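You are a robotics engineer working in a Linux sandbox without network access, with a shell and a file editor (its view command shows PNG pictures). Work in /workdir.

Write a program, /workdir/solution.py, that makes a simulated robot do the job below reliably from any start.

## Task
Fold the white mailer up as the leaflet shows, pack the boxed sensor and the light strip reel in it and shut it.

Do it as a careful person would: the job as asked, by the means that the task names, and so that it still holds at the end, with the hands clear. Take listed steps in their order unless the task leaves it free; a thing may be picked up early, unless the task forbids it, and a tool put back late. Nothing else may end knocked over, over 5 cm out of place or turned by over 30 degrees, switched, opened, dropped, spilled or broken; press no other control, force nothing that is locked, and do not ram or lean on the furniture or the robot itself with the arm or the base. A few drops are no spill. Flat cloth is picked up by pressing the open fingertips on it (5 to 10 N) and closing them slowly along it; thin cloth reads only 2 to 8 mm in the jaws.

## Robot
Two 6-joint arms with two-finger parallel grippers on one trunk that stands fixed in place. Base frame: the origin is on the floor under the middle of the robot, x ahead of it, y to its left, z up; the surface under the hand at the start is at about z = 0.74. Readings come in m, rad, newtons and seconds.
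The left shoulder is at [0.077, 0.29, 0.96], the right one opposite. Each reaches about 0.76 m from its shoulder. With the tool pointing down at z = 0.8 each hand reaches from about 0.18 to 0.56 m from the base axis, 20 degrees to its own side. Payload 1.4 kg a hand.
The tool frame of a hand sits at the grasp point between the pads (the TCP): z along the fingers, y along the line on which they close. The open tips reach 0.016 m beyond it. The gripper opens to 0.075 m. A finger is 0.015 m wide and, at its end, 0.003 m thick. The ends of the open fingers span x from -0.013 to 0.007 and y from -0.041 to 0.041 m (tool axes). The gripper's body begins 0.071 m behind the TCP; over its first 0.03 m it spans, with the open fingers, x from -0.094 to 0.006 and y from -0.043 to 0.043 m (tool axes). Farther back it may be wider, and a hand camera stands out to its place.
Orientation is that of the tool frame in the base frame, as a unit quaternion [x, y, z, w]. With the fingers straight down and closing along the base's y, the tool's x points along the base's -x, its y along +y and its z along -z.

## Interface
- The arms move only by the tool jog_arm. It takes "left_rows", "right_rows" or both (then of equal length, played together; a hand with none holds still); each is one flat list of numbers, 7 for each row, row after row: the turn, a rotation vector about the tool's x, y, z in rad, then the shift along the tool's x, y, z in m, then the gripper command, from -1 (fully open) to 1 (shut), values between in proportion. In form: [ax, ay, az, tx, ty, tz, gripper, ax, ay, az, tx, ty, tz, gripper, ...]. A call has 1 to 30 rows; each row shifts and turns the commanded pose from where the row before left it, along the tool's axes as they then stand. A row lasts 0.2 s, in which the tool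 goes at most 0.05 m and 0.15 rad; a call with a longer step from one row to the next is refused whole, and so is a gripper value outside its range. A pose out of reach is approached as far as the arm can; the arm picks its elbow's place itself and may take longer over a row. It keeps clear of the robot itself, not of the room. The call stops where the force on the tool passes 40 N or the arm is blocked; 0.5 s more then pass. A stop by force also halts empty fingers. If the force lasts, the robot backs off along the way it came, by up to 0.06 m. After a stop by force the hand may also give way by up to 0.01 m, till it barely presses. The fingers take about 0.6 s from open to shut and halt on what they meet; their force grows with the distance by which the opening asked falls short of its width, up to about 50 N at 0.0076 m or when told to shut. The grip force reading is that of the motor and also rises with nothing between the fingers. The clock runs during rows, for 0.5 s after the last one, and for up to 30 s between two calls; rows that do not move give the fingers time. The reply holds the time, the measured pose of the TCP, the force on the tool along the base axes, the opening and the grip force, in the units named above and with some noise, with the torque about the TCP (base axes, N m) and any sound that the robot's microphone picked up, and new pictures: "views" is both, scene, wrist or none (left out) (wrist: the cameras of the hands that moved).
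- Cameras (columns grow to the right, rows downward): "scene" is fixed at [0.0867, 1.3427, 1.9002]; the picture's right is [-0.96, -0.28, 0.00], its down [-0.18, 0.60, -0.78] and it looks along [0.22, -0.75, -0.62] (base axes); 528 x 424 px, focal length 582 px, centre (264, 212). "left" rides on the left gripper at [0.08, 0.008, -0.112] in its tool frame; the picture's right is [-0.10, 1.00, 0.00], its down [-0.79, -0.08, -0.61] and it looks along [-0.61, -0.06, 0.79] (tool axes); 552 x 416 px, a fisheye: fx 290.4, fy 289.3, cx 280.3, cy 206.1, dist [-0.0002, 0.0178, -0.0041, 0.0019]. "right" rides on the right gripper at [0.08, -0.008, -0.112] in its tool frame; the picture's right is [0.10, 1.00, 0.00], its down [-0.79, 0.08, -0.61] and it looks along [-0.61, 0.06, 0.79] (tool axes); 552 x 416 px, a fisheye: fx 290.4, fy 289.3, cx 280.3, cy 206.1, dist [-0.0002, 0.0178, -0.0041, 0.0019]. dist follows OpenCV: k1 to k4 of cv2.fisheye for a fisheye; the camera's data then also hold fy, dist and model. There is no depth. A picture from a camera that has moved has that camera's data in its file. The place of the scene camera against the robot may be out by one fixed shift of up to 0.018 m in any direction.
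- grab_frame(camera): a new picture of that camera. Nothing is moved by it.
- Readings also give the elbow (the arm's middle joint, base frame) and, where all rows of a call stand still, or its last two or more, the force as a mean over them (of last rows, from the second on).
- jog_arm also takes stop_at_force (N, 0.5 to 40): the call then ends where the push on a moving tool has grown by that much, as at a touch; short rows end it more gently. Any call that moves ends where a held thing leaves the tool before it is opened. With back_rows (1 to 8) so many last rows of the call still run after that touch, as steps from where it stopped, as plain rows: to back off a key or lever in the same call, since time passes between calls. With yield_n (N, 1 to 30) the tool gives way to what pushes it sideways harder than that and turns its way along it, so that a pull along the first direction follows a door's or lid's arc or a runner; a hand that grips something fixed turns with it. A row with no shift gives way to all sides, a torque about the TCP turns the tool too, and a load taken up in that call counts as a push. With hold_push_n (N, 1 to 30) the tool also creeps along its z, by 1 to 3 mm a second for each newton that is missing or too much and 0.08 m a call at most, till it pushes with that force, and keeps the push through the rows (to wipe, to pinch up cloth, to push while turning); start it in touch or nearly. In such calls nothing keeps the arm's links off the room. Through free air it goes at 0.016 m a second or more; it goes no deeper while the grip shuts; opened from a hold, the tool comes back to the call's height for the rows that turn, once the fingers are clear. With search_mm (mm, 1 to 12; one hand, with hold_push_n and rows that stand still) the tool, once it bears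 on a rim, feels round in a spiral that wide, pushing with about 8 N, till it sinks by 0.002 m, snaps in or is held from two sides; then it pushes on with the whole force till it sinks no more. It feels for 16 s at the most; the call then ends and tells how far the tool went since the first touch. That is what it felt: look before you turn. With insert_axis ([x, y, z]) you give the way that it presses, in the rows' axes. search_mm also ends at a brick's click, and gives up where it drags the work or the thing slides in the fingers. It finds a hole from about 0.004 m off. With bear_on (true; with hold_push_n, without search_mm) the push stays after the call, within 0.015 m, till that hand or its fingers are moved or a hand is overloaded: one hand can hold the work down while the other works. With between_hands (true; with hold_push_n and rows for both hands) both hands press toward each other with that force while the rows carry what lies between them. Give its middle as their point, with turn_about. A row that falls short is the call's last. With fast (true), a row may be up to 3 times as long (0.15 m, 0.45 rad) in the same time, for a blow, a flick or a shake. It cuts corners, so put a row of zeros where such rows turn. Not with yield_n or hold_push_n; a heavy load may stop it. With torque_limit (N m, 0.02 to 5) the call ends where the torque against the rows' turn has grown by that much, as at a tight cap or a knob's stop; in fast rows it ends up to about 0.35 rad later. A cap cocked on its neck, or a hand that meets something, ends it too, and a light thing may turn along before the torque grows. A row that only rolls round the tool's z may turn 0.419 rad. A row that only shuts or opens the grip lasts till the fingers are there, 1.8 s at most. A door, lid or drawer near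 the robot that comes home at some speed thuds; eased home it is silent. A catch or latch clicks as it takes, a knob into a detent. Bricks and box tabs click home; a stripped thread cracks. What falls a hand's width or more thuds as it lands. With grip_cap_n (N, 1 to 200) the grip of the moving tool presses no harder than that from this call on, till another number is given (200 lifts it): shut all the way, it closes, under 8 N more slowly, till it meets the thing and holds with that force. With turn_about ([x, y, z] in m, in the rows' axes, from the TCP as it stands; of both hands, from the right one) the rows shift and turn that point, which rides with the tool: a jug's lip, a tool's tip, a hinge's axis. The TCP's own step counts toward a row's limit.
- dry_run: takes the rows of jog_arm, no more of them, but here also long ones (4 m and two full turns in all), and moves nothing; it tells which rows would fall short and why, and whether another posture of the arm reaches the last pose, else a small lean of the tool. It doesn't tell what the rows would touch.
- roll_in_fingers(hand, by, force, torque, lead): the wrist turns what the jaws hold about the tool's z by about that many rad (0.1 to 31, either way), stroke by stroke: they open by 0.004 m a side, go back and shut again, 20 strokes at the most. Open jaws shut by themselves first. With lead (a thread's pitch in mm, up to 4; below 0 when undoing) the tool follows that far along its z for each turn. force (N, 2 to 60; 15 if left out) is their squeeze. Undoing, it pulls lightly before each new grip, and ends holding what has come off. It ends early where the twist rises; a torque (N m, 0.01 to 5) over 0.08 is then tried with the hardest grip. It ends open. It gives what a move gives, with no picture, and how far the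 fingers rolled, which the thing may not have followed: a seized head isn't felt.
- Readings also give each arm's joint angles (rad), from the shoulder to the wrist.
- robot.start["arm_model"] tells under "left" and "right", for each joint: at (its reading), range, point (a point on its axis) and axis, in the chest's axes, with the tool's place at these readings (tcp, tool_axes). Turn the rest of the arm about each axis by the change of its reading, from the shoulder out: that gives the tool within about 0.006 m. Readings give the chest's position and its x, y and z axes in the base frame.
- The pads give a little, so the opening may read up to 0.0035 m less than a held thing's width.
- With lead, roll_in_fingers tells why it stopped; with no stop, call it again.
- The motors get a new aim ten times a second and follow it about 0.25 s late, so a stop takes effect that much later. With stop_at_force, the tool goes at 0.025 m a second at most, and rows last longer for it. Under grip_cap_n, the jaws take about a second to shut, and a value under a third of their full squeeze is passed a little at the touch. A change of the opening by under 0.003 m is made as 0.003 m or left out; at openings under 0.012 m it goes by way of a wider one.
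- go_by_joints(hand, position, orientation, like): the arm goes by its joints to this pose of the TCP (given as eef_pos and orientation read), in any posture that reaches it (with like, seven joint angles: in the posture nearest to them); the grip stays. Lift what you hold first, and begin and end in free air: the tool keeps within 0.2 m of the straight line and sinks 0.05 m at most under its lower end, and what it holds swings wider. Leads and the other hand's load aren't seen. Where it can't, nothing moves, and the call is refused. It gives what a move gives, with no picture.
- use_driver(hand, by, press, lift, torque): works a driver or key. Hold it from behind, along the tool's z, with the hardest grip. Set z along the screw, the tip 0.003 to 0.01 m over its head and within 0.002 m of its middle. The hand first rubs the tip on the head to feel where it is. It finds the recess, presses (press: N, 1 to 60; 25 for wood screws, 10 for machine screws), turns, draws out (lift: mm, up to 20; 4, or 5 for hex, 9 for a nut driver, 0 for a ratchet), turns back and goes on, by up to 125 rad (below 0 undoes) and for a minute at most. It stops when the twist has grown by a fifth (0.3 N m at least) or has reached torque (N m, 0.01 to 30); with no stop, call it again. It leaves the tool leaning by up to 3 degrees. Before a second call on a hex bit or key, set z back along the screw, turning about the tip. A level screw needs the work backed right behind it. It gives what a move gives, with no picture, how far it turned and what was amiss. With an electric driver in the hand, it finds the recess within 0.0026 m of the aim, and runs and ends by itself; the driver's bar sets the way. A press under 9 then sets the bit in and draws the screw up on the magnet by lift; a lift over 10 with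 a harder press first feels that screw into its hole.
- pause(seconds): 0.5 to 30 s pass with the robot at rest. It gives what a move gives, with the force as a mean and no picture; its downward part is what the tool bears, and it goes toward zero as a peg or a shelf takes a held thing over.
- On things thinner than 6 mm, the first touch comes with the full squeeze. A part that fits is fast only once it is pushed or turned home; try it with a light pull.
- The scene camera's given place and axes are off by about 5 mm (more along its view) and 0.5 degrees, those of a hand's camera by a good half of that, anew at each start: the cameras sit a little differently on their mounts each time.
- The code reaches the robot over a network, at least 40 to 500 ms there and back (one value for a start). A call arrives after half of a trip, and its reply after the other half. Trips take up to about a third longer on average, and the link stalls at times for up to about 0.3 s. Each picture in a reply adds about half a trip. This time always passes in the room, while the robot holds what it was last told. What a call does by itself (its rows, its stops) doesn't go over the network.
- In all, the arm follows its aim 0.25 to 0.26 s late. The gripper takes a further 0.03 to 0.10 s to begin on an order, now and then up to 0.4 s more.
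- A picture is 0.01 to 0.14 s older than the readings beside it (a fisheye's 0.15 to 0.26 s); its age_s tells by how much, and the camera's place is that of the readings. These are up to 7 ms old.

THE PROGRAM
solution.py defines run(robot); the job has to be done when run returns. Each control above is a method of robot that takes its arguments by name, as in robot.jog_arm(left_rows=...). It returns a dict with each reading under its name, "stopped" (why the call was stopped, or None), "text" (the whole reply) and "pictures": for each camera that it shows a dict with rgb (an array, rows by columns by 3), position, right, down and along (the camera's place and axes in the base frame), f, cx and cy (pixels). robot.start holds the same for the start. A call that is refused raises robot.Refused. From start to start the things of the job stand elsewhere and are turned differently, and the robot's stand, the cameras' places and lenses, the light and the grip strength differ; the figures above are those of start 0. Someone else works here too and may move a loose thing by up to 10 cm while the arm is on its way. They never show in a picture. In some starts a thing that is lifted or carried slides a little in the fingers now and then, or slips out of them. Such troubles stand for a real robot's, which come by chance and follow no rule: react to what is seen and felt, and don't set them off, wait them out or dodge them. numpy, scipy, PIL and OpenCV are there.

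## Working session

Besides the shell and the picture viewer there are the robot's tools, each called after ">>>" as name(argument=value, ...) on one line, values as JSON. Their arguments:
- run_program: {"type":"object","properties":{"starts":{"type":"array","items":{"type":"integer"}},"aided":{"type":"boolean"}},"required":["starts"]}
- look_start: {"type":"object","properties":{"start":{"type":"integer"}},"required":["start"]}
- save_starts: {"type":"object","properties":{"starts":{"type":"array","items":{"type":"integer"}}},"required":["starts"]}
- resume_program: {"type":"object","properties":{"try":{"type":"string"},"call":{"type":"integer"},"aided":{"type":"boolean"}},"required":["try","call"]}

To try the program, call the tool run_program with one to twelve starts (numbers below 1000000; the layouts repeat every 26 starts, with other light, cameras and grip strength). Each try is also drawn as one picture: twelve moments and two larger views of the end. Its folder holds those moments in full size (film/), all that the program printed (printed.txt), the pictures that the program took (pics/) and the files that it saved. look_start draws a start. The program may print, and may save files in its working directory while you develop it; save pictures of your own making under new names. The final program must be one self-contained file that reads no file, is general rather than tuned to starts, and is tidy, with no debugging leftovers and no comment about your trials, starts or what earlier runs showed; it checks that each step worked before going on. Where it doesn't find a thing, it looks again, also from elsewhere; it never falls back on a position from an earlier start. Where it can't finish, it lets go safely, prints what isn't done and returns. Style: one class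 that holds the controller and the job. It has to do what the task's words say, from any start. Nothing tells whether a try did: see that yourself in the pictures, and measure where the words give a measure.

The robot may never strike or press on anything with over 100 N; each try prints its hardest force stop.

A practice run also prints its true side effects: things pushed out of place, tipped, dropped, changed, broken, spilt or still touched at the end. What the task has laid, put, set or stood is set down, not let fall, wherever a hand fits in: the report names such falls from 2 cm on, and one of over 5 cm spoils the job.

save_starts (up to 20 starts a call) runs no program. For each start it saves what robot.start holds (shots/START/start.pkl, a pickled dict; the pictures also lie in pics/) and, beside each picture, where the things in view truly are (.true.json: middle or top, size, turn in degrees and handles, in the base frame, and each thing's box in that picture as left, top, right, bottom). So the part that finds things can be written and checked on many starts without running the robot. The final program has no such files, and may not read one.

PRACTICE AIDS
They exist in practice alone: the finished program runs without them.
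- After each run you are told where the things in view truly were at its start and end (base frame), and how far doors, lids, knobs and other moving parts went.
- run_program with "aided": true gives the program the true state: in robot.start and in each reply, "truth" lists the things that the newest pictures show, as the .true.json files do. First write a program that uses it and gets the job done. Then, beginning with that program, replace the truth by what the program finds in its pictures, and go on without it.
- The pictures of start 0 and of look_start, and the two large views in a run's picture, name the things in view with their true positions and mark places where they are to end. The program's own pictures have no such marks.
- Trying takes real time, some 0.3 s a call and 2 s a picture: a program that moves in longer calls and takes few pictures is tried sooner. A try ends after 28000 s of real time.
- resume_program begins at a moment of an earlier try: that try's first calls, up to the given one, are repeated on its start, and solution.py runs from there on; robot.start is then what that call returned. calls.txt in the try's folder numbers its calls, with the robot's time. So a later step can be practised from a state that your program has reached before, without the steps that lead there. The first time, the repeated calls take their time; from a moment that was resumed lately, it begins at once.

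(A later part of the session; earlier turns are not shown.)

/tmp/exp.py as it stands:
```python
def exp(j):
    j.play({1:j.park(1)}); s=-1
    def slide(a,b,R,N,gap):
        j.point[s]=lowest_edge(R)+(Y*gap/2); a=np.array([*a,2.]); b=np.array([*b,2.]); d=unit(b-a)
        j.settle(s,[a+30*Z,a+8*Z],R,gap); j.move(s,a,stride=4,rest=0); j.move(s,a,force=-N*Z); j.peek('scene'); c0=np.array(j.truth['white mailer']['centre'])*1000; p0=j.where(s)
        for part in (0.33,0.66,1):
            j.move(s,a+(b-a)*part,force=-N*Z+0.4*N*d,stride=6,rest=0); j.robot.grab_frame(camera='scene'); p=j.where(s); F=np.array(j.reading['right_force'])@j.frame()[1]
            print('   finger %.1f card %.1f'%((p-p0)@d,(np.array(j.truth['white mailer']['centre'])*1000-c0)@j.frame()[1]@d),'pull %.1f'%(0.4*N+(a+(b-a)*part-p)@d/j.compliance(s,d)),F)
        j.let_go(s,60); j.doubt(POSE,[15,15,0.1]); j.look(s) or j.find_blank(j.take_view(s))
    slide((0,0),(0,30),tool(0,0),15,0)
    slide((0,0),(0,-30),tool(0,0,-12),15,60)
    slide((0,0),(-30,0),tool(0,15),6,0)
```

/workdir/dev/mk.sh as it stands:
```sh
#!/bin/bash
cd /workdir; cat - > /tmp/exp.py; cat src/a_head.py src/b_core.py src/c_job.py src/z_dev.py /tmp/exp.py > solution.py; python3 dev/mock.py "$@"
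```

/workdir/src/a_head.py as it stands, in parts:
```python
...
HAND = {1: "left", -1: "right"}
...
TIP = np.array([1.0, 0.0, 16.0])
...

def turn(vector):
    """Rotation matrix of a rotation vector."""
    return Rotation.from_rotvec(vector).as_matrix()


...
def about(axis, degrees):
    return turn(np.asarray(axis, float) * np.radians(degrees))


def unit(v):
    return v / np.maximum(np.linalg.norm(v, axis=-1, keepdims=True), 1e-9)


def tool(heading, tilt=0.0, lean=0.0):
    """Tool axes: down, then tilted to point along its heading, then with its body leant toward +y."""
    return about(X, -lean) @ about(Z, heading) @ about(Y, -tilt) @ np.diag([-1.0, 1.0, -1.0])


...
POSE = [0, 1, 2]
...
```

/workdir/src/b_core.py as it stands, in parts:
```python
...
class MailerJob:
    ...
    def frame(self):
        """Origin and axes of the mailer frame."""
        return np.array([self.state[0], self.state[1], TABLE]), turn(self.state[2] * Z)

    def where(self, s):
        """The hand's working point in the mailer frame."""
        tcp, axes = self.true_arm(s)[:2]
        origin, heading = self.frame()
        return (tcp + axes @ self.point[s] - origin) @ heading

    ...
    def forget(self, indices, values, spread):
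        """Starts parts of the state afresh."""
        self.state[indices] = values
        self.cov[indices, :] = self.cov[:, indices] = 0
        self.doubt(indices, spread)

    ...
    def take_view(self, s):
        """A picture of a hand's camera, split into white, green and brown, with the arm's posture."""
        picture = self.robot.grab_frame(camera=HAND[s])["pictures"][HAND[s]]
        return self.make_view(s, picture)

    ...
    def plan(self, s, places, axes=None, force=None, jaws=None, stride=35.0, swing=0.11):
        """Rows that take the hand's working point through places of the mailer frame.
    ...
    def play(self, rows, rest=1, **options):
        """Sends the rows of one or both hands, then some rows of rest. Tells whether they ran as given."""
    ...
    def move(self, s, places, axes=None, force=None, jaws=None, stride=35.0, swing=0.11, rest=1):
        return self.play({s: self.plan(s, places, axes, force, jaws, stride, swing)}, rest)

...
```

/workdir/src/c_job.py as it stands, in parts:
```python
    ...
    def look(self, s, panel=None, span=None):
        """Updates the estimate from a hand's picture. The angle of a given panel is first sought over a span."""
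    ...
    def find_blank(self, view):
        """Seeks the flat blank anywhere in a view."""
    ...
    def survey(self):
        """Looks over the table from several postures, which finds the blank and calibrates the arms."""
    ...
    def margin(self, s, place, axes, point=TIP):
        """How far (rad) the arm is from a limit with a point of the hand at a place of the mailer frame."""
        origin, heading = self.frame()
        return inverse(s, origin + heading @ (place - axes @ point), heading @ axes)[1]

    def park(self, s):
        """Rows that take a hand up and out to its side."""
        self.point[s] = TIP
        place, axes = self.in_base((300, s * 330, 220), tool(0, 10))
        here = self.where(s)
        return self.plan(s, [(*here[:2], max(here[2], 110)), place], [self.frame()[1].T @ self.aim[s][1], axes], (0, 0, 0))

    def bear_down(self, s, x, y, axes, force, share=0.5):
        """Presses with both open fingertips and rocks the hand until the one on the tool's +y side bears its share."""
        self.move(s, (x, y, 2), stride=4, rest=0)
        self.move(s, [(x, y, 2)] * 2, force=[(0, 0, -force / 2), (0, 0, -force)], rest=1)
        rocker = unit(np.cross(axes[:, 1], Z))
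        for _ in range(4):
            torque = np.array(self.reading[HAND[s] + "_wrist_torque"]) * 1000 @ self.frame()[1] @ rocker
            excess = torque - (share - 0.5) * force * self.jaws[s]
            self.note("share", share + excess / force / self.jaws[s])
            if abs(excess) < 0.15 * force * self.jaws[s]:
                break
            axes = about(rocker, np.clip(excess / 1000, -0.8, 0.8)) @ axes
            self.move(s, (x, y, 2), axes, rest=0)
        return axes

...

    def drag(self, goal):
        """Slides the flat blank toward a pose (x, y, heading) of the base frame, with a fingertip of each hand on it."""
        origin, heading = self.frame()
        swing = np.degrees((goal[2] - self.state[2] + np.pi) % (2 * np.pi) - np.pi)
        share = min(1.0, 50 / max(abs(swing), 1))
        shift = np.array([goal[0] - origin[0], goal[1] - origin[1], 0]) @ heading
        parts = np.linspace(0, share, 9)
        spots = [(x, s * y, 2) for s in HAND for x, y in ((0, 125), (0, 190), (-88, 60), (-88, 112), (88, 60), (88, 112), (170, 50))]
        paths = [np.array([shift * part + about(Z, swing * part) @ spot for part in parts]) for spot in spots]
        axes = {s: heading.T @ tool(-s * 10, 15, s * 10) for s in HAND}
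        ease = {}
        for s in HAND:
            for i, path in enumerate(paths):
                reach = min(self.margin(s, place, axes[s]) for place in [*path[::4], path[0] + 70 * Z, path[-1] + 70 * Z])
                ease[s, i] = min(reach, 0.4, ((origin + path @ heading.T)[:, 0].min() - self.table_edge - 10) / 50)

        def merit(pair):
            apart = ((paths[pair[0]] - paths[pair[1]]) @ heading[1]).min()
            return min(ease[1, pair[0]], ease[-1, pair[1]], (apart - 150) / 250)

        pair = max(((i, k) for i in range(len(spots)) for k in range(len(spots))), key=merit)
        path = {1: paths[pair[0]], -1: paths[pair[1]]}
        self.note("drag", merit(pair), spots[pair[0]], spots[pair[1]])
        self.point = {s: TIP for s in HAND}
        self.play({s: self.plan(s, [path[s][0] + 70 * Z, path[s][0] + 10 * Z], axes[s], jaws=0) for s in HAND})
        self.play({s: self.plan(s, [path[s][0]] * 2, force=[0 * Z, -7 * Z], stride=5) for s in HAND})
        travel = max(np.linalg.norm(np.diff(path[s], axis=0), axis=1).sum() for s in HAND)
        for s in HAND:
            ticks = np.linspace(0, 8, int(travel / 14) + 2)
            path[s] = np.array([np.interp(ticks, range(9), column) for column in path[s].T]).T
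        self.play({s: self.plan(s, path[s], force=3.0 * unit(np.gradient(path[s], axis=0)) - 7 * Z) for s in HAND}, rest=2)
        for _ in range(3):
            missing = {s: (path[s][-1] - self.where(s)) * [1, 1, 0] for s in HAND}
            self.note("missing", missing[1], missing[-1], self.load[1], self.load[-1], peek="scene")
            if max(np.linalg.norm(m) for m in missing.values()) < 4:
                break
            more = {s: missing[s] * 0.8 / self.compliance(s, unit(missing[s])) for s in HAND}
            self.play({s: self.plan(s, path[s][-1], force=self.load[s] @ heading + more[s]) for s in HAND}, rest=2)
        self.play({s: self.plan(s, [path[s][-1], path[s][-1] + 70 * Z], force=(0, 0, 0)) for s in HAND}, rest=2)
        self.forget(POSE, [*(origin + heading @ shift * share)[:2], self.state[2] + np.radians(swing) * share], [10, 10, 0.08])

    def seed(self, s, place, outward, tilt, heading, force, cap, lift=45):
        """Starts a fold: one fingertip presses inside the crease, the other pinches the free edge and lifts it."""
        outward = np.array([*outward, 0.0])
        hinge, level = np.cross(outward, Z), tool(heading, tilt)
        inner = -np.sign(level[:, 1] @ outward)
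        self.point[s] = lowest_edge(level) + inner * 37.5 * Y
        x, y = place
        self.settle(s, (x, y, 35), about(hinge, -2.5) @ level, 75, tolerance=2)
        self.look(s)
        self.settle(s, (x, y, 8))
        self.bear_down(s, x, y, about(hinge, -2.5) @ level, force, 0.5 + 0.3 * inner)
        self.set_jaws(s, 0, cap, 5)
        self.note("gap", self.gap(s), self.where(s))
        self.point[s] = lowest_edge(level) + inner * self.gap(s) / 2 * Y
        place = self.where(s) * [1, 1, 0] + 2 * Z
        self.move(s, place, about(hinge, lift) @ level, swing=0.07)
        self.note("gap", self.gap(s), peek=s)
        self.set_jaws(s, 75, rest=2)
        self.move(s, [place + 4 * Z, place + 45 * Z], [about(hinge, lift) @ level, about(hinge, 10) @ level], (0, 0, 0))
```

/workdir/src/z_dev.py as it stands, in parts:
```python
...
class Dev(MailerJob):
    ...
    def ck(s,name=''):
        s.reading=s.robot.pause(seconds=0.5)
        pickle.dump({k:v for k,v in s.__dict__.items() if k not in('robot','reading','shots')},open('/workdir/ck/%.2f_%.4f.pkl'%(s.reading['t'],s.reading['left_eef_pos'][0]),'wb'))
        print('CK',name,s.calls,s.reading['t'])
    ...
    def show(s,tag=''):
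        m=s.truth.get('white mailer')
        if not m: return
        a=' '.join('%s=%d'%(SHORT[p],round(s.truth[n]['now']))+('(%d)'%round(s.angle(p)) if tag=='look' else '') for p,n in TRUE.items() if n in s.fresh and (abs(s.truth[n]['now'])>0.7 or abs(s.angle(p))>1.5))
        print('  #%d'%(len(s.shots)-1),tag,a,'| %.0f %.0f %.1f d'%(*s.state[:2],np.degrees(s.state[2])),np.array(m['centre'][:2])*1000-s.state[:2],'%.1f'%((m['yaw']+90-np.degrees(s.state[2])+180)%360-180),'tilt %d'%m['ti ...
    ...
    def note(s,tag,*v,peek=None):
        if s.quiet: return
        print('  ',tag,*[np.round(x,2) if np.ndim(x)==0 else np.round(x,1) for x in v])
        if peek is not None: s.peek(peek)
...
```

```bash
cd /workdir; python3 - <<'E'
s=open('src/c_job.py').read()
a=s.index('    def drag('); b=s.index('    def seed(')
s=s[:a]+'''    def drag(self, goal):
        """Slides the flat blank toward a pose (x, y, heading) of the base frame, caged between a fingertip of each hand."""
        origin, heading = self.frame()
        swing = np.degrees((goal[2] - self.state[2] + np.pi) % (2 * np.pi) - np.pi)
        shift = np.array([goal[0] - origin[0], goal[1] - origin[1], 0]) @ heading
        axes = {s: heading.T @ tool(-s * 10, 18, s * 8) for s in HAND}

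        def route(cage, share, count):
            parts = np.linspace(0, share, count)
            return {s: np.array([shift * part + about(Z, swing * part) @ [*cage[s][0], 0] for part in parts]) for s in HAND}

        def merit(cage, share):
            paths = route(cage, share, 4)
            reach = min(self.margin(s, p, axes[s]) for s in HAND for p in [*paths[s], paths[s][0] + 60 * Z, paths[s][-1] + 60 * Z])
            nearest = min((origin + paths[s] @ heading.T)[:, 0].min() for s in HAND)
            apart = ((paths[1] - paths[-1]) @ heading[1]).min()
            return min(reach - 0.08, (nearest - max(self.table_edge + 12, 255)) / 200, (apart - 150) / 400, 0.1)

        options = [(dict(zip(HAND, order)), share) for pair in CAGES for order in (pair, pair[::-1]) for share in (1, 0.6, 0.35, 0.15)]
        merits = [merit(*option) for option in options]
        best = int(np.argmax([m + option[1] if m > 0 else m for m, option in zip(merits, options)]))
        cage, share = options[best]
        self.note("drag", merits[best], share, cage[1][0], cage[-1][0])
        travel = share * (np.linalg.norm(shift) + 160 * abs(np.radians(swing)))
        paths = route(cage, share, int(travel / 14) + 2)
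        opening = {s: np.array([*cage[s][1], 0.0]) for s in HAND}
        self.point = {s: TIP for s in HAND}
        self.play({s: self.plan(s, [paths[s][0] + 9 * opening[s] + z * Z for z in (60, 10)], axes[s], jaws=0) for s in HAND})
        self.play({s: self.plan(s, [paths[s][0] + 9 * opening[s]] * 2, force=[0 * Z, -3 * Z], stride=5) for s in HAND}, rest=0)
        rows = {}
        for s in HAND:
            places = np.vstack([paths[s][0] + 9 * opening[s], paths[s]])
            rows[s] = self.plan(s, places[1:], force=2.5 * unit(np.diff(places, axis=0)) - 3 * Z)
        self.play(rows)
        self.note("missing", *[paths[s][-1] - self.where(s) for s in HAND])
        away = {s: about(Z, swing * share) @ opening[s] for s in HAND}
        self.play({s: self.plan(s, [self.where(s) + 2 * away[s] + z * Z for z in (8, 70)], force=(0, 0, 0)) for s in HAND}, rest=2)
        self.forget(POSE, [*(origin + heading @ shift * share)[:2], self.state[2] + np.radians(swing) * share], [10, 10, 0.08])

'''+s[b:]
open('src/c_job.py','w').write(s)
s=open('src/a_head.py').read()
s=s.replace('''

def turn(vector):''','''
# Pairs of opposite nooks in the blank's outline, each as a place for a fingertip and the way that it opens.
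CAGES = [pair for s in (1, -1) for pair in (
    [((-65, s * 149), (-1, s)), ((65, -s * 149), (1, -s))],
    [((-65, s * 149), (-1, s)), ((123.5, -s * 112), (0.2, -s * 1.8))],
    [((-116, 0), (-1.4, 0)), ((65, s * 149), (1, s))],
)] + [[((123.5, 112), (0.2, 1.8)), ((123.5, -112), (0.2, -1.8))]]


def turn(vector):''',1)
open('src/a_head.py','w').write(s)
E
dev/mk.sh 11 <<'E'
def exp(j):
    print(j.survey()); j.show('survey')
    j.drag((405,0,0)); assert j.look(1) or j.find_blank(j.take_view(1)); j.look(-1); j.ck('dragged')
    j.play({1:j.park(1)}); j.move(-1,(-47,-45,90),tool(90,30))
    j.seed(-1,(-47,-45),(-1,0),30,90,30,12); assert j.look(-1,'front',(0,40))
    j.move(-1,(0,-153,70),tool(0,0)); j.seed(-1,(0,-154),(0,-1),0,0,25,9); assert j.look(-1,('inner',-1),(0,40))
    j.play({-1:j.park(-1),1:j.plan(1,(0,153,90),tool(0,0))}); j.seed(1,(0,154),(0,1),0,0,25,9); assert j.look(1,('inner',1),(0,40))
    j.move(1,(180,73,70),tool(0,35)); j.seed(1,(180,73),(0,1),35,0,25,9,35); j.look(1,('wing',1),(0,40)); j.ck('seeded')
E
```

```text
mock t=95
```

>>> run_program(starts=[11], aided=true)

```text
start 11: the program ran to its end; ended at 54 s after 38 calls; force stops 0; side effects: none; picture: runs/033_start11/film.png
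truly, at the start (base frame, m): white mailer middle [0.413, 0.002, 0.741], turned -74.0 degrees; boxed sensor middle [0.352, 0.436, 0.749], turned -175.0 degrees; white mailer inside top [0.417, 0.003, 0.743], turned -74.0 degrees; light strip reel middle [0.461, -0.386, 0.748], turned -156.0 degrees; white mailer right front ear middle [0.36, -0.132, 0.741], turned to -0.0 degrees (shut 90.0, open 0.0); white mailer right outer wall middle [0.447, -0.118, 0.741], turned to -0.0 degrees (shut 90.0, open 0.0); white mailer right wall top middle [0.456, -0.152, 0.741], turned to 0.0 degrees (shut 90.0, open 0.0); white mailer right inner wall middle [0.465, -0.185, 0.741], turned to 0.0 degrees (shut 90.0, open 0.0); white mailer left inner wall middle [0.361, 0.189, 0.741], turned to 0.0 degrees (shut 90.0, open 0.0); white mailer left wall top middle [0.37, 0.156, 0.741], turned to 0.0 degrees (shut 90.0, open 0.0); white mailer front wall middle [0.329, -0.021, 0.741], turned to 0.0 degrees (shut 90.0, open 0.0); white mailer left outer wall middle [0.379, 0.123, 0.741], turned to -0.0 degrees (shut 90.0, open 0.0); white mailer left front ear middle [0.299, 0.09, 0.741], turned to -0.0 degrees (shut 90.0, open 0.0); white mailer left back ear middle [0.466, 0.136, 0.741], turned to 0.0 degrees (shut 90.0, open 0.0); white mailer right back ear middle [0.527, -0.085, 0.741], turned to 0.0 degrees (shut 90.0, open 0.0); white mailer back wall middle [0.498, 0.026, 0.741], turned to -0.0 degrees (shut 90.0, open 0.0)
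truly, at the end (base frame, m): white mailer middle [0.416, -0.017, 0.742], turned -78.0 degrees; boxed sensor middle [0.352, 0.436, 0.749], turned -175.0 degrees; white mailer inside top [0.42, -0.016, 0.743], turned -78.0 degrees; light strip reel middle [0.461, -0.386, 0.748], turned -156.0 degrees; white mailer front wall middle [0.33, -0.035, 0.741], turned to 0.0 degrees (shut 90.0, open 0.0); white mailer right front ear middle [0.355, -0.147, 0.742], turned to 0.1 degrees (shut 90.0, open 0.0); white mailer right outer wall middle [0.442, -0.139, 0.742], turned to 0.0 degrees (shut 90.0, open 0.0); white mailer right wall top middle [0.45, -0.173, 0.742], turned to -0.0 degrees (shut 90.0, open 0.0); white mailer left front ear middle [0.307, 0.077, 0.742], turned to 0.0 degrees (shut 90.0, open 0.0); white mailer right inner wall middle [0.457, -0.206, 0.742], turned to 0.0 degrees (shut 90.0, open 0.0); white mailer back wall middle [0.502, 0.002, 0.742], turned to -0.0 degrees (shut 90.0, open 0.0); white mailer right back ear middle [0.525, -0.111, 0.742], turned to 0.0 degrees (shut 90.0, open 0.0); white mailer left outer wall middle [0.389, 0.105, 0.742], turned to 0.0 degrees (shut 90.0, open 0.0); white mailer left wall top middle [0.382, 0.139, 0.742], turned to 0.0 degrees (shut 90.0, open 0.0); white mailer left back ear middle [0.476, 0.114, 0.742], turned to 0.0 degrees (shut 90.0, open 0.0); white mailer left inner wall middle [0.374, 0.173, 0.742], turned to 0.0 degrees (shut 90.0, open 0.0)
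truly, parts that move: white mailer right front ear turns from 90 (shut) to 0 (open) degrees: -0 at the start, -0 to 0.1 on the way, 0.1 at the end; white mailer right outer wall turns from 90 (shut) to 0 (open) degrees: -0 at the start, -0 to 0.1 on the way, 0 at the end; white mailer right wall top turns from 90 (shut) to 0 (open) degrees: 0 at the start, 0 to 0 on the way, -0 at the end; white mailer right inner wall turns from 90 (shut) to 0 (open) degrees: 0 at the start, 0 to 0 on the way, 0 at the end; white mailer left inner wall turns from 90 (shut) to 0 (open) degrees: 0 at the start, 0 to 0 on the way, 0 at the end; white mailer left wall top turns from 90 (shut) to 0 (open) degrees: 0 at the start, 0 to 0 on the way, 0 at the end; white mailer front wall turns from 90 (shut) to 0 (open) degrees: 0 at the start, 0 to 0 on the way, 0 at the end; white mailer left outer wall turns from 90 (shut) to 0 (open) degrees: -0 at the start, -0 to -0 on the way, 0 at the end
True
  #7 survey  | 414 5 15.8 d [-0.5 -3.5] 0.2 
   drag 0.1 1 [ 65 149] [ -65 -149]
   missing [-2.6 -3.1 -1.6] [-4.4  5.4  0.2]
  #8 LOOKFAIL  | 405 0 0.0 d [15. -4.] 12.0 
  #10 look  | 421 0 12.1 d [-1.4 -4. ] -0.1 
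CK dragged 20 22.1
  #11 look  | 422 1 12.1 d [-1.7 -4.6] -0.1 
   share 0.53
   !! 32 ['stopped in row 1 (right hand): the arm was blocked (hand on something outside); the comm
   share 0.33
   gap 0.0 [-51.9 -47.3   1.8]
   gap 0.0
  #12   | 422 1 12.1 d [ 6.3 -3.6] 0.9 
  #13 LOOKFAIL  | 422 1 12.1 d [ -5.7 -17.6] -0.1 
ASSERT
```

```bash
cd /workdir; python3 - <<'E'
s=open('src/c_job.py').read()
s=s.replace('''            return min(reach - 0.08, (nearest - max(self.table_edge + 12, 255)) / 200, (apart - 150) / 400, 0.1)
''','''            firm = cage[1][1][0] * cage[1][1][1] * cage[-1][1][0] * cage[-1][1][1] == 1 and cage[1][1][0] * cage[1][1][1] * swing > 0
            return min(reach - 0.08, (nearest - max(self.table_edge + 12, 255)) / 200, (apart - 150) / 400, 0.1 if firm else 0.03)
''')
s=s.replace('''            rows[s] = self.plan(s, places[1:], force=2.5 * unit(np.diff(places, axis=0)) - 3 * Z)
''','''            squeeze = 1.5 * unit(paths[-s] - paths[s])
            rows[s] = self.plan(s, places[1:], force=3 * unit(np.diff(places, axis=0)) + squeeze - 3 * Z)
''')
s=s.replace('''        self.move(s, [(x, y, 2)] * 2, force=[(0, 0, -force / 2), (0, 0, -force)], rest=1)
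        rocker = unit(np.cross(axes[:, 1], Z))
''','''        self.move(s, (x, y, 2), force=-15 * Z, rest=1)
        rocker = unit(np.cross(axes[:, 1], Z))
''').replace('''            excess = torque - (share - 0.5) * force * self.jaws[s]
            self.note("share", share + excess / force / self.jaws[s])
            if abs(excess) < 0.15 * force * self.jaws[s]:
                break
            axes = about(rocker, np.clip(excess / 1000, -0.8, 0.8)) @ axes
            self.move(s, (x, y, 2), axes, rest=0)
''','''            excess = torque / (15 * self.jaws[s]) + 0.5 - share
            self.note("share", share + excess)
            if abs(excess) < 0.2:
                break
            axes = about(rocker, np.clip(excess, -0.6, 0.6)) @ axes
            self.move(s, (x, y, 2), axes, rest=0)
        self.move(s, (x, y, 2), force=-force * Z, rest=0)
''').replace("force, 0.5 + 0.3 * inner","force, 0.5 + 0.2 * inner").replace("-2.5) @ level","-2.2) @ level")
open('src/c_job.py','w').write(s)
E
dev/mk.sh ck22.1 <<'E'
def exp(j):
    j.drag((405,0,0)); assert j.look(1) or j.find_blank(j.take_view(1)); j.look(-1); j.ck('dragged')
    j.play({1:j.park(1)}); j.move(-1,(-47,-45,90),tool(90,30))
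    j.seed(-1,(-47,-45),(-1,0),30,90,30,12); assert j.look(-1,'front',(0,40))
    j.move(-1,(0,-153,70),tool(0,0)); j.seed(-1,(0,-154),(0,-1),0,0,25,9); assert j.look(-1,('inner',-1),(0,40))
    j.play({-1:j.park(-1),1:j.plan(1,(0,153,90),tool(0,0))}); j.seed(1,(0,154),(0,1),0,0,25,9); assert j.look(1,('inner',1),(0,40))
    j.move(1,(180,73,70),tool(0,35)); j.seed(1,(180,73),(0,1),35,0,25,9,35); j.look(1,('wing',1),(0,40)); j.ck('seeded')
E
```

```text
2:drag l trunk=11
mock t=96
```

>>> resume_program(try="033_start11", call=20, aided=true)

```text
start 11: the program ran to its end; ended at 146 s after 82 calls; force stops 0; side effects: none; picture: runs/034_start11/film.png
truly, at the start (base frame, m): white mailer middle [0.413, 0.002, 0.741], turned -74.0 degrees; boxed sensor middle [0.352, 0.436, 0.749], turned -175.0 degrees; white mailer inside top [0.417, 0.003, 0.743], turned -74.0 degrees; light strip reel middle [0.461, -0.386, 0.748], turned -156.0 degrees; white mailer right front ear middle [0.36, -0.132, 0.741], turned to -0.0 degrees (shut 90.0, open 0.0); white mailer right outer wall middle [0.447, -0.118, 0.741], turned to -0.0 degrees (shut 90.0, open 0.0); white mailer right wall top middle [0.456, -0.152, 0.741], turned to 0.0 degrees (shut 90.0, open 0.0); white mailer right inner wall middle [0.465, -0.185, 0.741], turned to 0.0 degrees (shut 90.0, open 0.0); white mailer left inner wall middle [0.361, 0.189, 0.741], turned to 0.0 degrees (shut 90.0, open 0.0); white mailer left wall top middle [0.37, 0.156, 0.741], turned to 0.0 degrees (shut 90.0, open 0.0); white mailer front wall middle [0.329, -0.021, 0.741], turned to 0.0 degrees (shut 90.0, open 0.0); white mailer left outer wall middle [0.379, 0.123, 0.741], turned to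 -0.0 degrees (shut 90.0, open 0.0); white mailer left front ear middle [0.299, 0.09, 0.741], turned to -0.0 degrees (shut 90.0, open 0.0); white mailer left back ear middle [0.466, 0.136, 0.741], turned to 0.0 degrees (shut 90.0, open 0.0); white mailer right back ear middle [0.527, -0.085, 0.741], turned to 0.0 degrees (shut 90.0, open 0.0); white mailer back wall middle [0.498, 0.026, 0.741], turned to -0.0 degrees (shut 90.0, open 0.0)
truly, at the end (base frame, m): white mailer middle [0.389, 0.0, 0.742], turned -89.0 degrees; boxed sensor middle [0.352, 0.436, 0.749], turned -175.0 degrees; white mailer inside top [0.393, 0.0, 0.743], turned -89.0 degrees; light strip reel middle [0.461, -0.386, 0.748], turned -156.0 degrees; white mailer left lid wing middle [0.562, 0.109, 0.746], turned to 10.8 degrees (shut 90.0, open 0.0); white mailer left back ear middle [0.473, 0.117, 0.742], turned to 0.1 degrees (shut 90.0, open 0.0); white mailer lid middle [0.564, 0.004, 0.741], turned to 0.0 degrees (shut 90.0, open 0.0); white mailer back wall middle [0.478, 0.002, 0.742], turned to -0.0 degrees (shut 90.0, open 0.0); white mailer tuck flap middle [0.646, 0.006, 0.742], turned to 0.1 degrees (shut 90.0, open 0.0); white mailer left outer wall middle [0.386, 0.125, 0.742], turned to -0.0 degrees (shut 90.0, open 0.0); white mailer left wall top middle [0.386, 0.16, 0.742], turned to 0.6 degrees (shut 90.0, open 0.0); white mailer left inner wall middle [0.385, 0.194, 0.742], turned to -0.0 degrees (shut 90.0, open 0.0); white mailer right lid wing middle [0.567, -0.101, 0.742], turned to 0.0 degrees (shut 90.0, open 0.0); white mailer right back ear middle [0.479, -0.113, 0.742], turned to 0.0 degrees (shut 90.0, open 0.0); white mailer left front ear middle [0.301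, 0.113, 0.75], turned to 0.0 degrees (shut 90.0, open 0.0); white mailer front wall middle [0.303, -0.002, 0.751], turned to 17.0 degrees (shut 90.0, open 0.0)
truly, parts that move: white mailer right front ear turns from 90 (shut) to 0 (open) degrees: -0 at the start, -0 to -0 on the way, 0 at the end; white mailer right outer wall turns from 90 (shut) to 0 (open) degrees: -0 at the start, -0.1 to -0 on the way, 0 at the end; white mailer right wall top turns from 90 (shut) to 0 (open) degrees: 0 at the start, 0 to 0.8 on the way, 0.5 at the end; white mailer right inner wall turns from 90 (shut) to 0 (open) degrees: 0 at the start, 0 to 50 on the way, 20.6 at the end; white mailer left inner wall turns from 90 (shut) to 0 (open) degrees: 0 at the start, 0 to 0 on the way, -0 at the end; white mailer left wall top turns from 90 (shut) to 0 (open) degrees: 0 at the start, 0 to 0.6 on the way, 0.6 at the end; white mailer front wall turns from 90 (shut) to 0 (open) degrees: 0 at the start, 0 to 44.8 on the way, 17 at the end; white mailer left outer wall turns from 90 (shut) to 0 (open) degrees: -0 at the start, -0 to 0.1 on the way, -0 at the end
   drag 0.1 1 [-65 149] [  65 -149]
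   missing [21.6  2.  -0. ] [ 5.2 -5.2  0.9]
  #0 look  | 390 -0 0.9 d [ 0.6 -3.6] 0.1 
  #1 look  | 391 1 1.2 d [-0.1 -4.9] -0.2 
CK dragged 27 30.7
  #2 look  | 391 1 1.2 d [-0.2 -5.3] -0.2 
   share 0.29
   !! 40 ["right hand out of reach, approached as far as the arm can: row 2 (row 2: the arm would m
   gap 70.4 [-54.6 -53.8  -5.7]
   gap 59.2
  #3  F=45 | 391 1 1.2 d [-0.2 -5.3] -0.2 
  #4 look F=17(0) | 391 2 1.2 d [ 0.5 -6.7] -0.2 
  #5 look F=17(2) | 392 1 1.3 d [-0.3 -6. ] -0.3 
   share 0.63
   gap 69.8 [  -2.  -153.5   -1.2]
   gap 60.7
  #6  F=17 Rt=1 Ri=50 | 392 1 1.3 d [-0.3 -6. ] -0.3 
  #7 look F=17(3) Ri=21(22) | 392 1 1.3 d [ 0.6 -3.9] -0.3 
  #8 look F=17(3) Ri=21(22) | 393 1 1.2 d [ 0.1 -4. ] -0.2 
   share -0.09
   share 0.0
   share 0.02
   share 0.06
   gap 73.1 [  0.2 158.2  -0.1]
   gap 20.0
  #9  F=17 | 393 1 1.2 d [ 1.1 -2. ] -0.2 
  #10 look F=17(3) Ri=21(22) | 393 1 1.2 d [ 0.9 -1.1] -0.2 
  #11 look  | 393 1 1.2 d [ 0.5 -0.8] -0.2 
   share -0.1
   share 0.03
   share 0.06
   share 0.39
   gap 60.1 [170.8  78.8  -9.2]
   gap 49.3
  #12  F=17 Lw=37 | 393 1 1.2 d [-0.5  1.2] -0.2 
  #13 look F=17(3) Lw=11(5) | 393 1 1.2 d [-4.4 -1.1] -0.2 
CK seeded 102 146.3
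```

```bash
cd /workdir; ls; ls src dev runs | head -100; wc -l src/*; cat src/a_head.py
```

```text
ck
dev
pics
runs
shots
solution.py
src
start0
dev:
base0.py
base1.py
cal1.py
cal2.py
cam.py
flat.py
kin.py
kin0.py
lag.py
layouts.py
mk.sh
mock.py
off.py
stiff.py
t1.py
view.py
zoom.py

runs:
002_start1
004_start13
005_start13
006_start11
007_start11
008_start11
009_start0
010_start0
011_start0
012_start0
013_start0
014_start0
015_start0
016_start0
017_start0
018_start0
019_start0
020_start0
021_start0
022_start0
023_start0
024_start0
025_start0
026_start0
027_start11
027_start3
028_start11
029_start11
030_start11
031_start11
032_start11
033_start11
034_start11

src:
a_head.py
b_core.py
c_job.py
z_dev.py
  216 src/a_head.py
  362 src/b_core.py
  160 src/c_job.py
   64 src/z_dev.py
  802 total
"""Folds the white mailer, packs the boxed sensor and the light strip reel, and shuts it.

Lengths are in mm, forces in N. A hand is named by its side: +1 left, -1 right.
The mailer frame sits on the table under the middle of the mailer's floor, with x toward the lid.
"""
import cv2
import numpy as np
from scipy.spatial.transform import Rotation

HAND = {1: "left", -1: "right"}
TABLE = 740.0
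X, Y, Z = np.eye(3)

# Arm: joint ranges, joint stiffness (N mm / rad), link lengths, and the lag of a joint moving down / up.
LIMITS = np.array([[-2.583, 3.019], [-1.536, 2.059], [0.035, 3.054], [-1.536, 1.536], [0.035, 3.107], [-2.059, 2.059]])
STIFFNESS = np.array([80e3, 80e3, 80e3, 10e3, 10e3, 10e3])
UPPER_ARM, FOREARM, FOREARM_BEND = 264.0, np.hypot(245, 60), np.arctan2(60, 245)
LAG = np.array([[-6, -16, -22, -15, -13, -12], [6, 22, 10, 15, 13, 12]]) / 1000
TIP = np.array([1.0, 0.0, 16.0])

# Blank: panel -> (parent, point on its crease, direction from the crease to its free edge, outline).
# An outline starts and ends on the crease. Panels come in pairs where the name has a side.
CARD = 3.0
MIDDLE_PANELS = {
    "floor": (None, (0, 0), (1, 0), [(-56.5, 0), (-56.5, 93.2), (56.5, 93.2), (56.5, 0)]),
    "front": ("floor", (-56.5, 0), (-1, 0), [(-56.5, 0), (-56.5, 90), (-119, 90), (-119, 10.5), (-113.5, 9), (-108.5, 0)]),
    "back": ("floor", (56.5, 0), (1, 0), [(56.5, 0), (56.5, 90), (119.8, 90), (119.8, 0)]),
    "lid": ("back", (119.8, 0), (1, 0), [(119.8, 0), (119.8, 82), (229.5, 82), (229.5, 0)]),
    "tuck": ("lid", (229.5, 0), (1, 0), [(229.5, 0), (229.5, 77.5), (268, 77.5), (277, 75), (284, 68.5), (286.5, 59.5), (286.5, 0)]),
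}
SIDE_PANELS = {
    "front ear": ("front", (0, 90), [(-59.5, 90), (-59.5, 138), (-62, 141.5), (-101, 141.5), (-114.5, 118), (-117.5, 90)]),
    "back ear": ("back", (0, 90), [(59.5, 90), (59.5, 138), (62, 141.5), (101, 141.5), (114.5, 118), (117.5, 90)]),
    "outer": ("floor", (0, 93.2), [(-57.5, 93.2), (-57.5, 156.2), (57.5, 156.2), (57.5, 93.2)]),
    "top": ("outer", (0, 156.2), [(-53.5, 156.2), (-53.5, 163.1), (53.5, 163.1), (53.5, 156.2)]),
    "inner": ("top", (0, 163.1), [(-53.2, 163.1), (-50.5, 223.5), (-41, 223.5), (-40, 225.5), (-20, 225.5), (-19, 223.5),
                                  (19, 223.5), (20, 225.5), (40, 225.5), (41, 223.5), (50.5, 223.5), (53.2, 163.1)]),
    "wing": ("lid", (0, 82), [(121.5, 82), (127, 100), (137, 114), (150, 126), (168, 136), (205, 136), (221, 82)]),
}

# Pairs of opposite nooks in the blank's outline, each as a place for a fingertip and the way that it opens.
CAGES = [pair for s in (1, -1) for pair in (
    [((-65, s * 149), (-1, s)), ((65, -s * 149), (1, -s))],
    [((-65, s * 149), (-1, s)), ((123.5, -s * 112), (0.2, -s * 1.8))],
    [((-116, 0), (-1.4, 0)), ((65, s * 149), (1, s))],
)] + [[((123.5, 112), (0.2, 1.8)), ((123.5, -112), (0.2, -1.8))]]


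def turn(vector):
    """Rotation matrix of a rotation vector."""
    return Rotation.from_rotvec(vector).as_matrix()


def rotvec(matrix):
    return Rotation.from_matrix(matrix).as_rotvec()


def about(axis, degrees):
    return turn(np.asarray(axis, float) * np.radians(degrees))


def unit(v):
    return v / np.maximum(np.linalg.norm(v, axis=-1, keepdims=True), 1e-9)


def tool(heading, tilt=0.0, lean=0.0):
    """Tool axes: down, then tilted to point along its heading, then with its body leant toward +y."""
    return about(X, -lean) @ about(Z, heading) @ about(Y, -tilt) @ np.diag([-1.0, 1.0, -1.0])


def lowest_edge(axes):
    """The point of the fingertips that meets a level surface first, in the tool frame."""
    return TIP - 6 * X * np.sign(axes[2, 0]) * (abs(axes[2, 0]) > 0.05)


def forward(s, q):
    """TCP, tool axes, and a point on and the direction of each joint axis."""
    points = np.array([[60, 0, 960], [80, 0, 960], [80, 0, 1224], [325, 0, 1284], [325, 0, 1210], [325, 0, 1170]]) + 300.0 * s * Y
    axes = np.array([-s * Z, Y, Y, Y, s * X, s * Z])
    turns = turn(axes * (q - np.pi / 2 * np.array([0, 0, 1, 1, 1, 0]))[:, None])
    rot, shift = np.eye(3), np.zeros(3)
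    for i, step in enumerate(turns):
        point = points[i].copy()
        points[i], axes[i] = rot @ point + shift, rot @ axes[i]
        shift, rot = rot @ (point - step @ point) + shift, rot @ step
    return rot @ [281, 300 * s, 1043.7] + shift, rot @ np.diag([-1.0, 1.0, -1.0]), points, axes


def inverse(s, tcp, axes):
    """Joint angles for a tool pose, and their least distance from a limit (below 0: out of reach)."""
    wrist = tcp - 166.3 * axes[:, 2] - 44 * axes[:, 0] - [60, 300 * s, 960]
    azimuth = np.arctan2(wrist[1], wrist[0])
    local = turn(-azimuth * Z) @ axes
    side = np.arcsin(np.clip(local[1, 2], -1, 1))
    pitch = np.arctan2(-local[0, 2], -local[2, 2])
    out, up = np.hypot(wrist[0], wrist[1]) - 20 + 74.1 * np.sin(pitch), wrist[2] + 74.1 * np.cos(pitch)
    cosine = (out ** 2 + up ** 2 - UPPER_ARM ** 2 - FOREARM ** 2) / (2 * UPPER_ARM * FOREARM)
    elbow = np.arccos(np.clip(cosine, -1, 1))
    shoulder = np.arctan2(out, up) - np.arctan2(FOREARM * np.sin(elbow), UPPER_ARM + FOREARM * np.cos(elbow))
    rest = (turn(pitch * Y) @ turn(side * X)).T @ local
    q = np.array([-s * azimuth, shoulder, elbow + FOREARM_BEND, pitch + np.pi - shoulder - elbow - FOREARM_BEND,
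                  np.pi / 2 + s * side, s * np.arctan2(-rest[1, 0], -rest[0, 0])])
    return q, min((q - LIMITS[:, 0]).min(), (LIMITS[:, 1] - q).min(), elbow - 0.2 if cosine < 1 else 0.8 - cosine)


def hand_parts(gap):
    """Corners of the convex parts of a hand in the tool frame: two fingers, body, camera and wrist."""
    def block(xs, ys, zs):
        return np.array([(x, y, z) for x in xs for y in ys for z in zs], float)

    parts = []
    for side in (1, -1):
        near = [(16, -5, 3), (0, -13, 4.5), (-16, -30, 9.5)]
        far = [(-16, -30, 9.5), (-55, -94, 29)]
        for sections in (near, far):
            parts.append(np.vstack([block((x, 7), (side * gap / 2, side * (gap / 2 + t)), (z,)) for z, x, t in sections]))
    return parts + [block((-94, 7), (-55, 55), (-55, -105)), block((0, 105), (-22, 22), (-105, -145)),
                    block((-80, -8), (-38, 38), (-105, -205))]


def build_blank():
    """Names, parents, creases and outlines of all panels, parents first."""
    panels = {}
    for name, (parent, point, outward, half) in MIDDLE_PANELS.items():
        outline = [p for p in half if p[1]] + [p for p in half[-1:] if name == "front"] + [(x, -y) for x, y in half[::-1] if y]
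        panels[name] = (parent, point, outward, outline)
    for s in HAND:
        for name, (parent, point, outline) in SIDE_PANELS.items():
            parent = (parent, s) if parent in SIDE_PANELS else parent
            panels[name, s] = (parent, (0, s * point[1]), (0, s), [(x, s * y) for x, y in outline])
    names = list(panels)
    parents = [names.index(p[0]) if p[0] else -1 for p in panels.values()]
    pivots = np.array([[*p[1], 0] for p in panels.values()], float)
    axes = np.cross([[*p[2], 0] for p in panels.values()], Z)
    return names, parents, pivots, axes, [np.array(p[3], float) for p in panels.values()]


PANELS, PARENT, PIVOT, CREASE, OUTLINE = build_blank()


def draw_blank():
    """Picture of the flat blank at 1 px/mm around pixel (300, 300) that holds each panel's index, or -1."""
    labels = np.full((600, 600), -1, np.int16)
    for k, outline in enumerate(OUTLINE):
        cv2.fillPoly(labels, [np.round((outline[:, ::-1] + 300) * 16).astype(np.int32)], k, shift=4)
    return labels


LABELS = draw_blank()


def sample_edges(step=5.0):
    """Points along all panel edges of the flat blank: place, outward normal, panel, and whether the edge is cut."""
    rows = []
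    for k, outline in enumerate(OUTLINE):
        sense = np.sign(cv2.contourArea(outline.astype(np.float32), oriented=True))
        for a, b in zip(outline, np.roll(outline, -1, axis=0)):
            length = np.linalg.norm(b - a)
            normal = sense * np.array([b[1] - a[1], a[0] - b[0]]) / length
            count = int(length / step)
            for p in a + (b - a) * (np.arange(count)[:, None] + 0.5) / max(count, 1):
                beyond = LABELS[tuple(np.round(p + 2 * normal + 300).astype(int))]
                joined = beyond >= 0 and (PARENT[k] == beyond or PARENT[beyond] == k)
                rows.append([*p, 0, *normal, 0, k, not joined])
    rows = np.array(rows)
    return rows[:, :3], rows[:, 3:6], rows[:, 6].astype(int), rows[:, 7] > 0


EDGE_POINT, EDGE_NORMAL, EDGE_PANEL, EDGE_CUT = sample_edges()
MOVED_BY = np.eye(len(PANELS), dtype=bool)
for _k, _parent in enumerate(PARENT[1:], 1):
    MOVED_BY[_k] |= MOVED_BY[_parent]

# Layout of the estimated state. It starts with the mailer's x, y; then comes one angle for each panel
# (the floor's is the mailer's heading); then for each arm the joint offsets, their share that changes with
# every move, the sag of the joints under gravity, and the shift and turn of the camera on its mount.
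ANGLE = {name: 2 + k for k, name in enumerate(PANELS)}
POSE = [0, 1, 2]
ARM = {s: 2 + len(PANELS) + 24 * i for i, s in enumerate(HAND)}
OFFSET, WOBBLE, SAG, MOUNT = (np.arange(6) + 6 * i for i in range(4))
STATE_SIZE = 2 + len(PANELS) + 48


def place_panels(state):
    """Rotation and shift that take each panel from the flat blank to the base frame."""
    steps = turn(CREASE * state[2:2 + len(PANELS), None])
    rots, shifts = [turn(state[2] * Z)], [np.array([state[0], state[1], TABLE + CARD / 2])]
    for k, parent in enumerate(PARENT[1:], 1):
        rots.append(rots[parent] @ steps[k])
        shifts.append(shifts[parent] + rots[parent] @ (PIVOT[k] - steps[k] @ PIVOT[k]))
    return np.array(rots), np.array(shifts)


def nearest_card(rots, shifts, eye, points):
    """For rays from the eye through the points: where they first meet card (1 is at the point, inf nowhere)."""
    origin = np.einsum("kji,kj->ki", rots, eye - shifts)[:, None]
    ray = (points - eye) @ rots
    along = -origin[..., 2] / np.where(abs(ray[..., 2]) < 1e-6, 1e-6, ray[..., 2])
    at = np.clip(origin[..., :2] + along[..., None] * ray[..., :2] + 300.5, 0, 599).astype(int)
    hit = (LABELS[at[..., 0], at[..., 1]] == np.arange(len(PANELS))[:, None]) & (along > 0)
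    return np.where(hit, along, np.inf).min(0)


def project(lens, eye, axes, points):
    """Pixels of base frame points in a fisheye picture."""
    local = (points - eye) @ axes
    radius = np.hypot(local[..., 0], local[..., 1]) + 1e-9
    angle = np.arctan2(radius, local[..., 2])
    scale = angle * np.polyval([*lens["dist"][::-1], 1], np.minimum(angle, 1.4) ** 2) / radius
    return local[..., :2] * scale[..., None] * [lens["f"], lens["fy"]] + [lens["cx"], lens["cy"]]


def pick(image, pixels):
    """Interpolated values of an image at a two-dimensional array of pixels."""
    return cv2.remap(image, pixels.astype(np.float32), None, cv2.INTER_LINEAR, borderMode=cv2.BORDER_REPLICATE)
```

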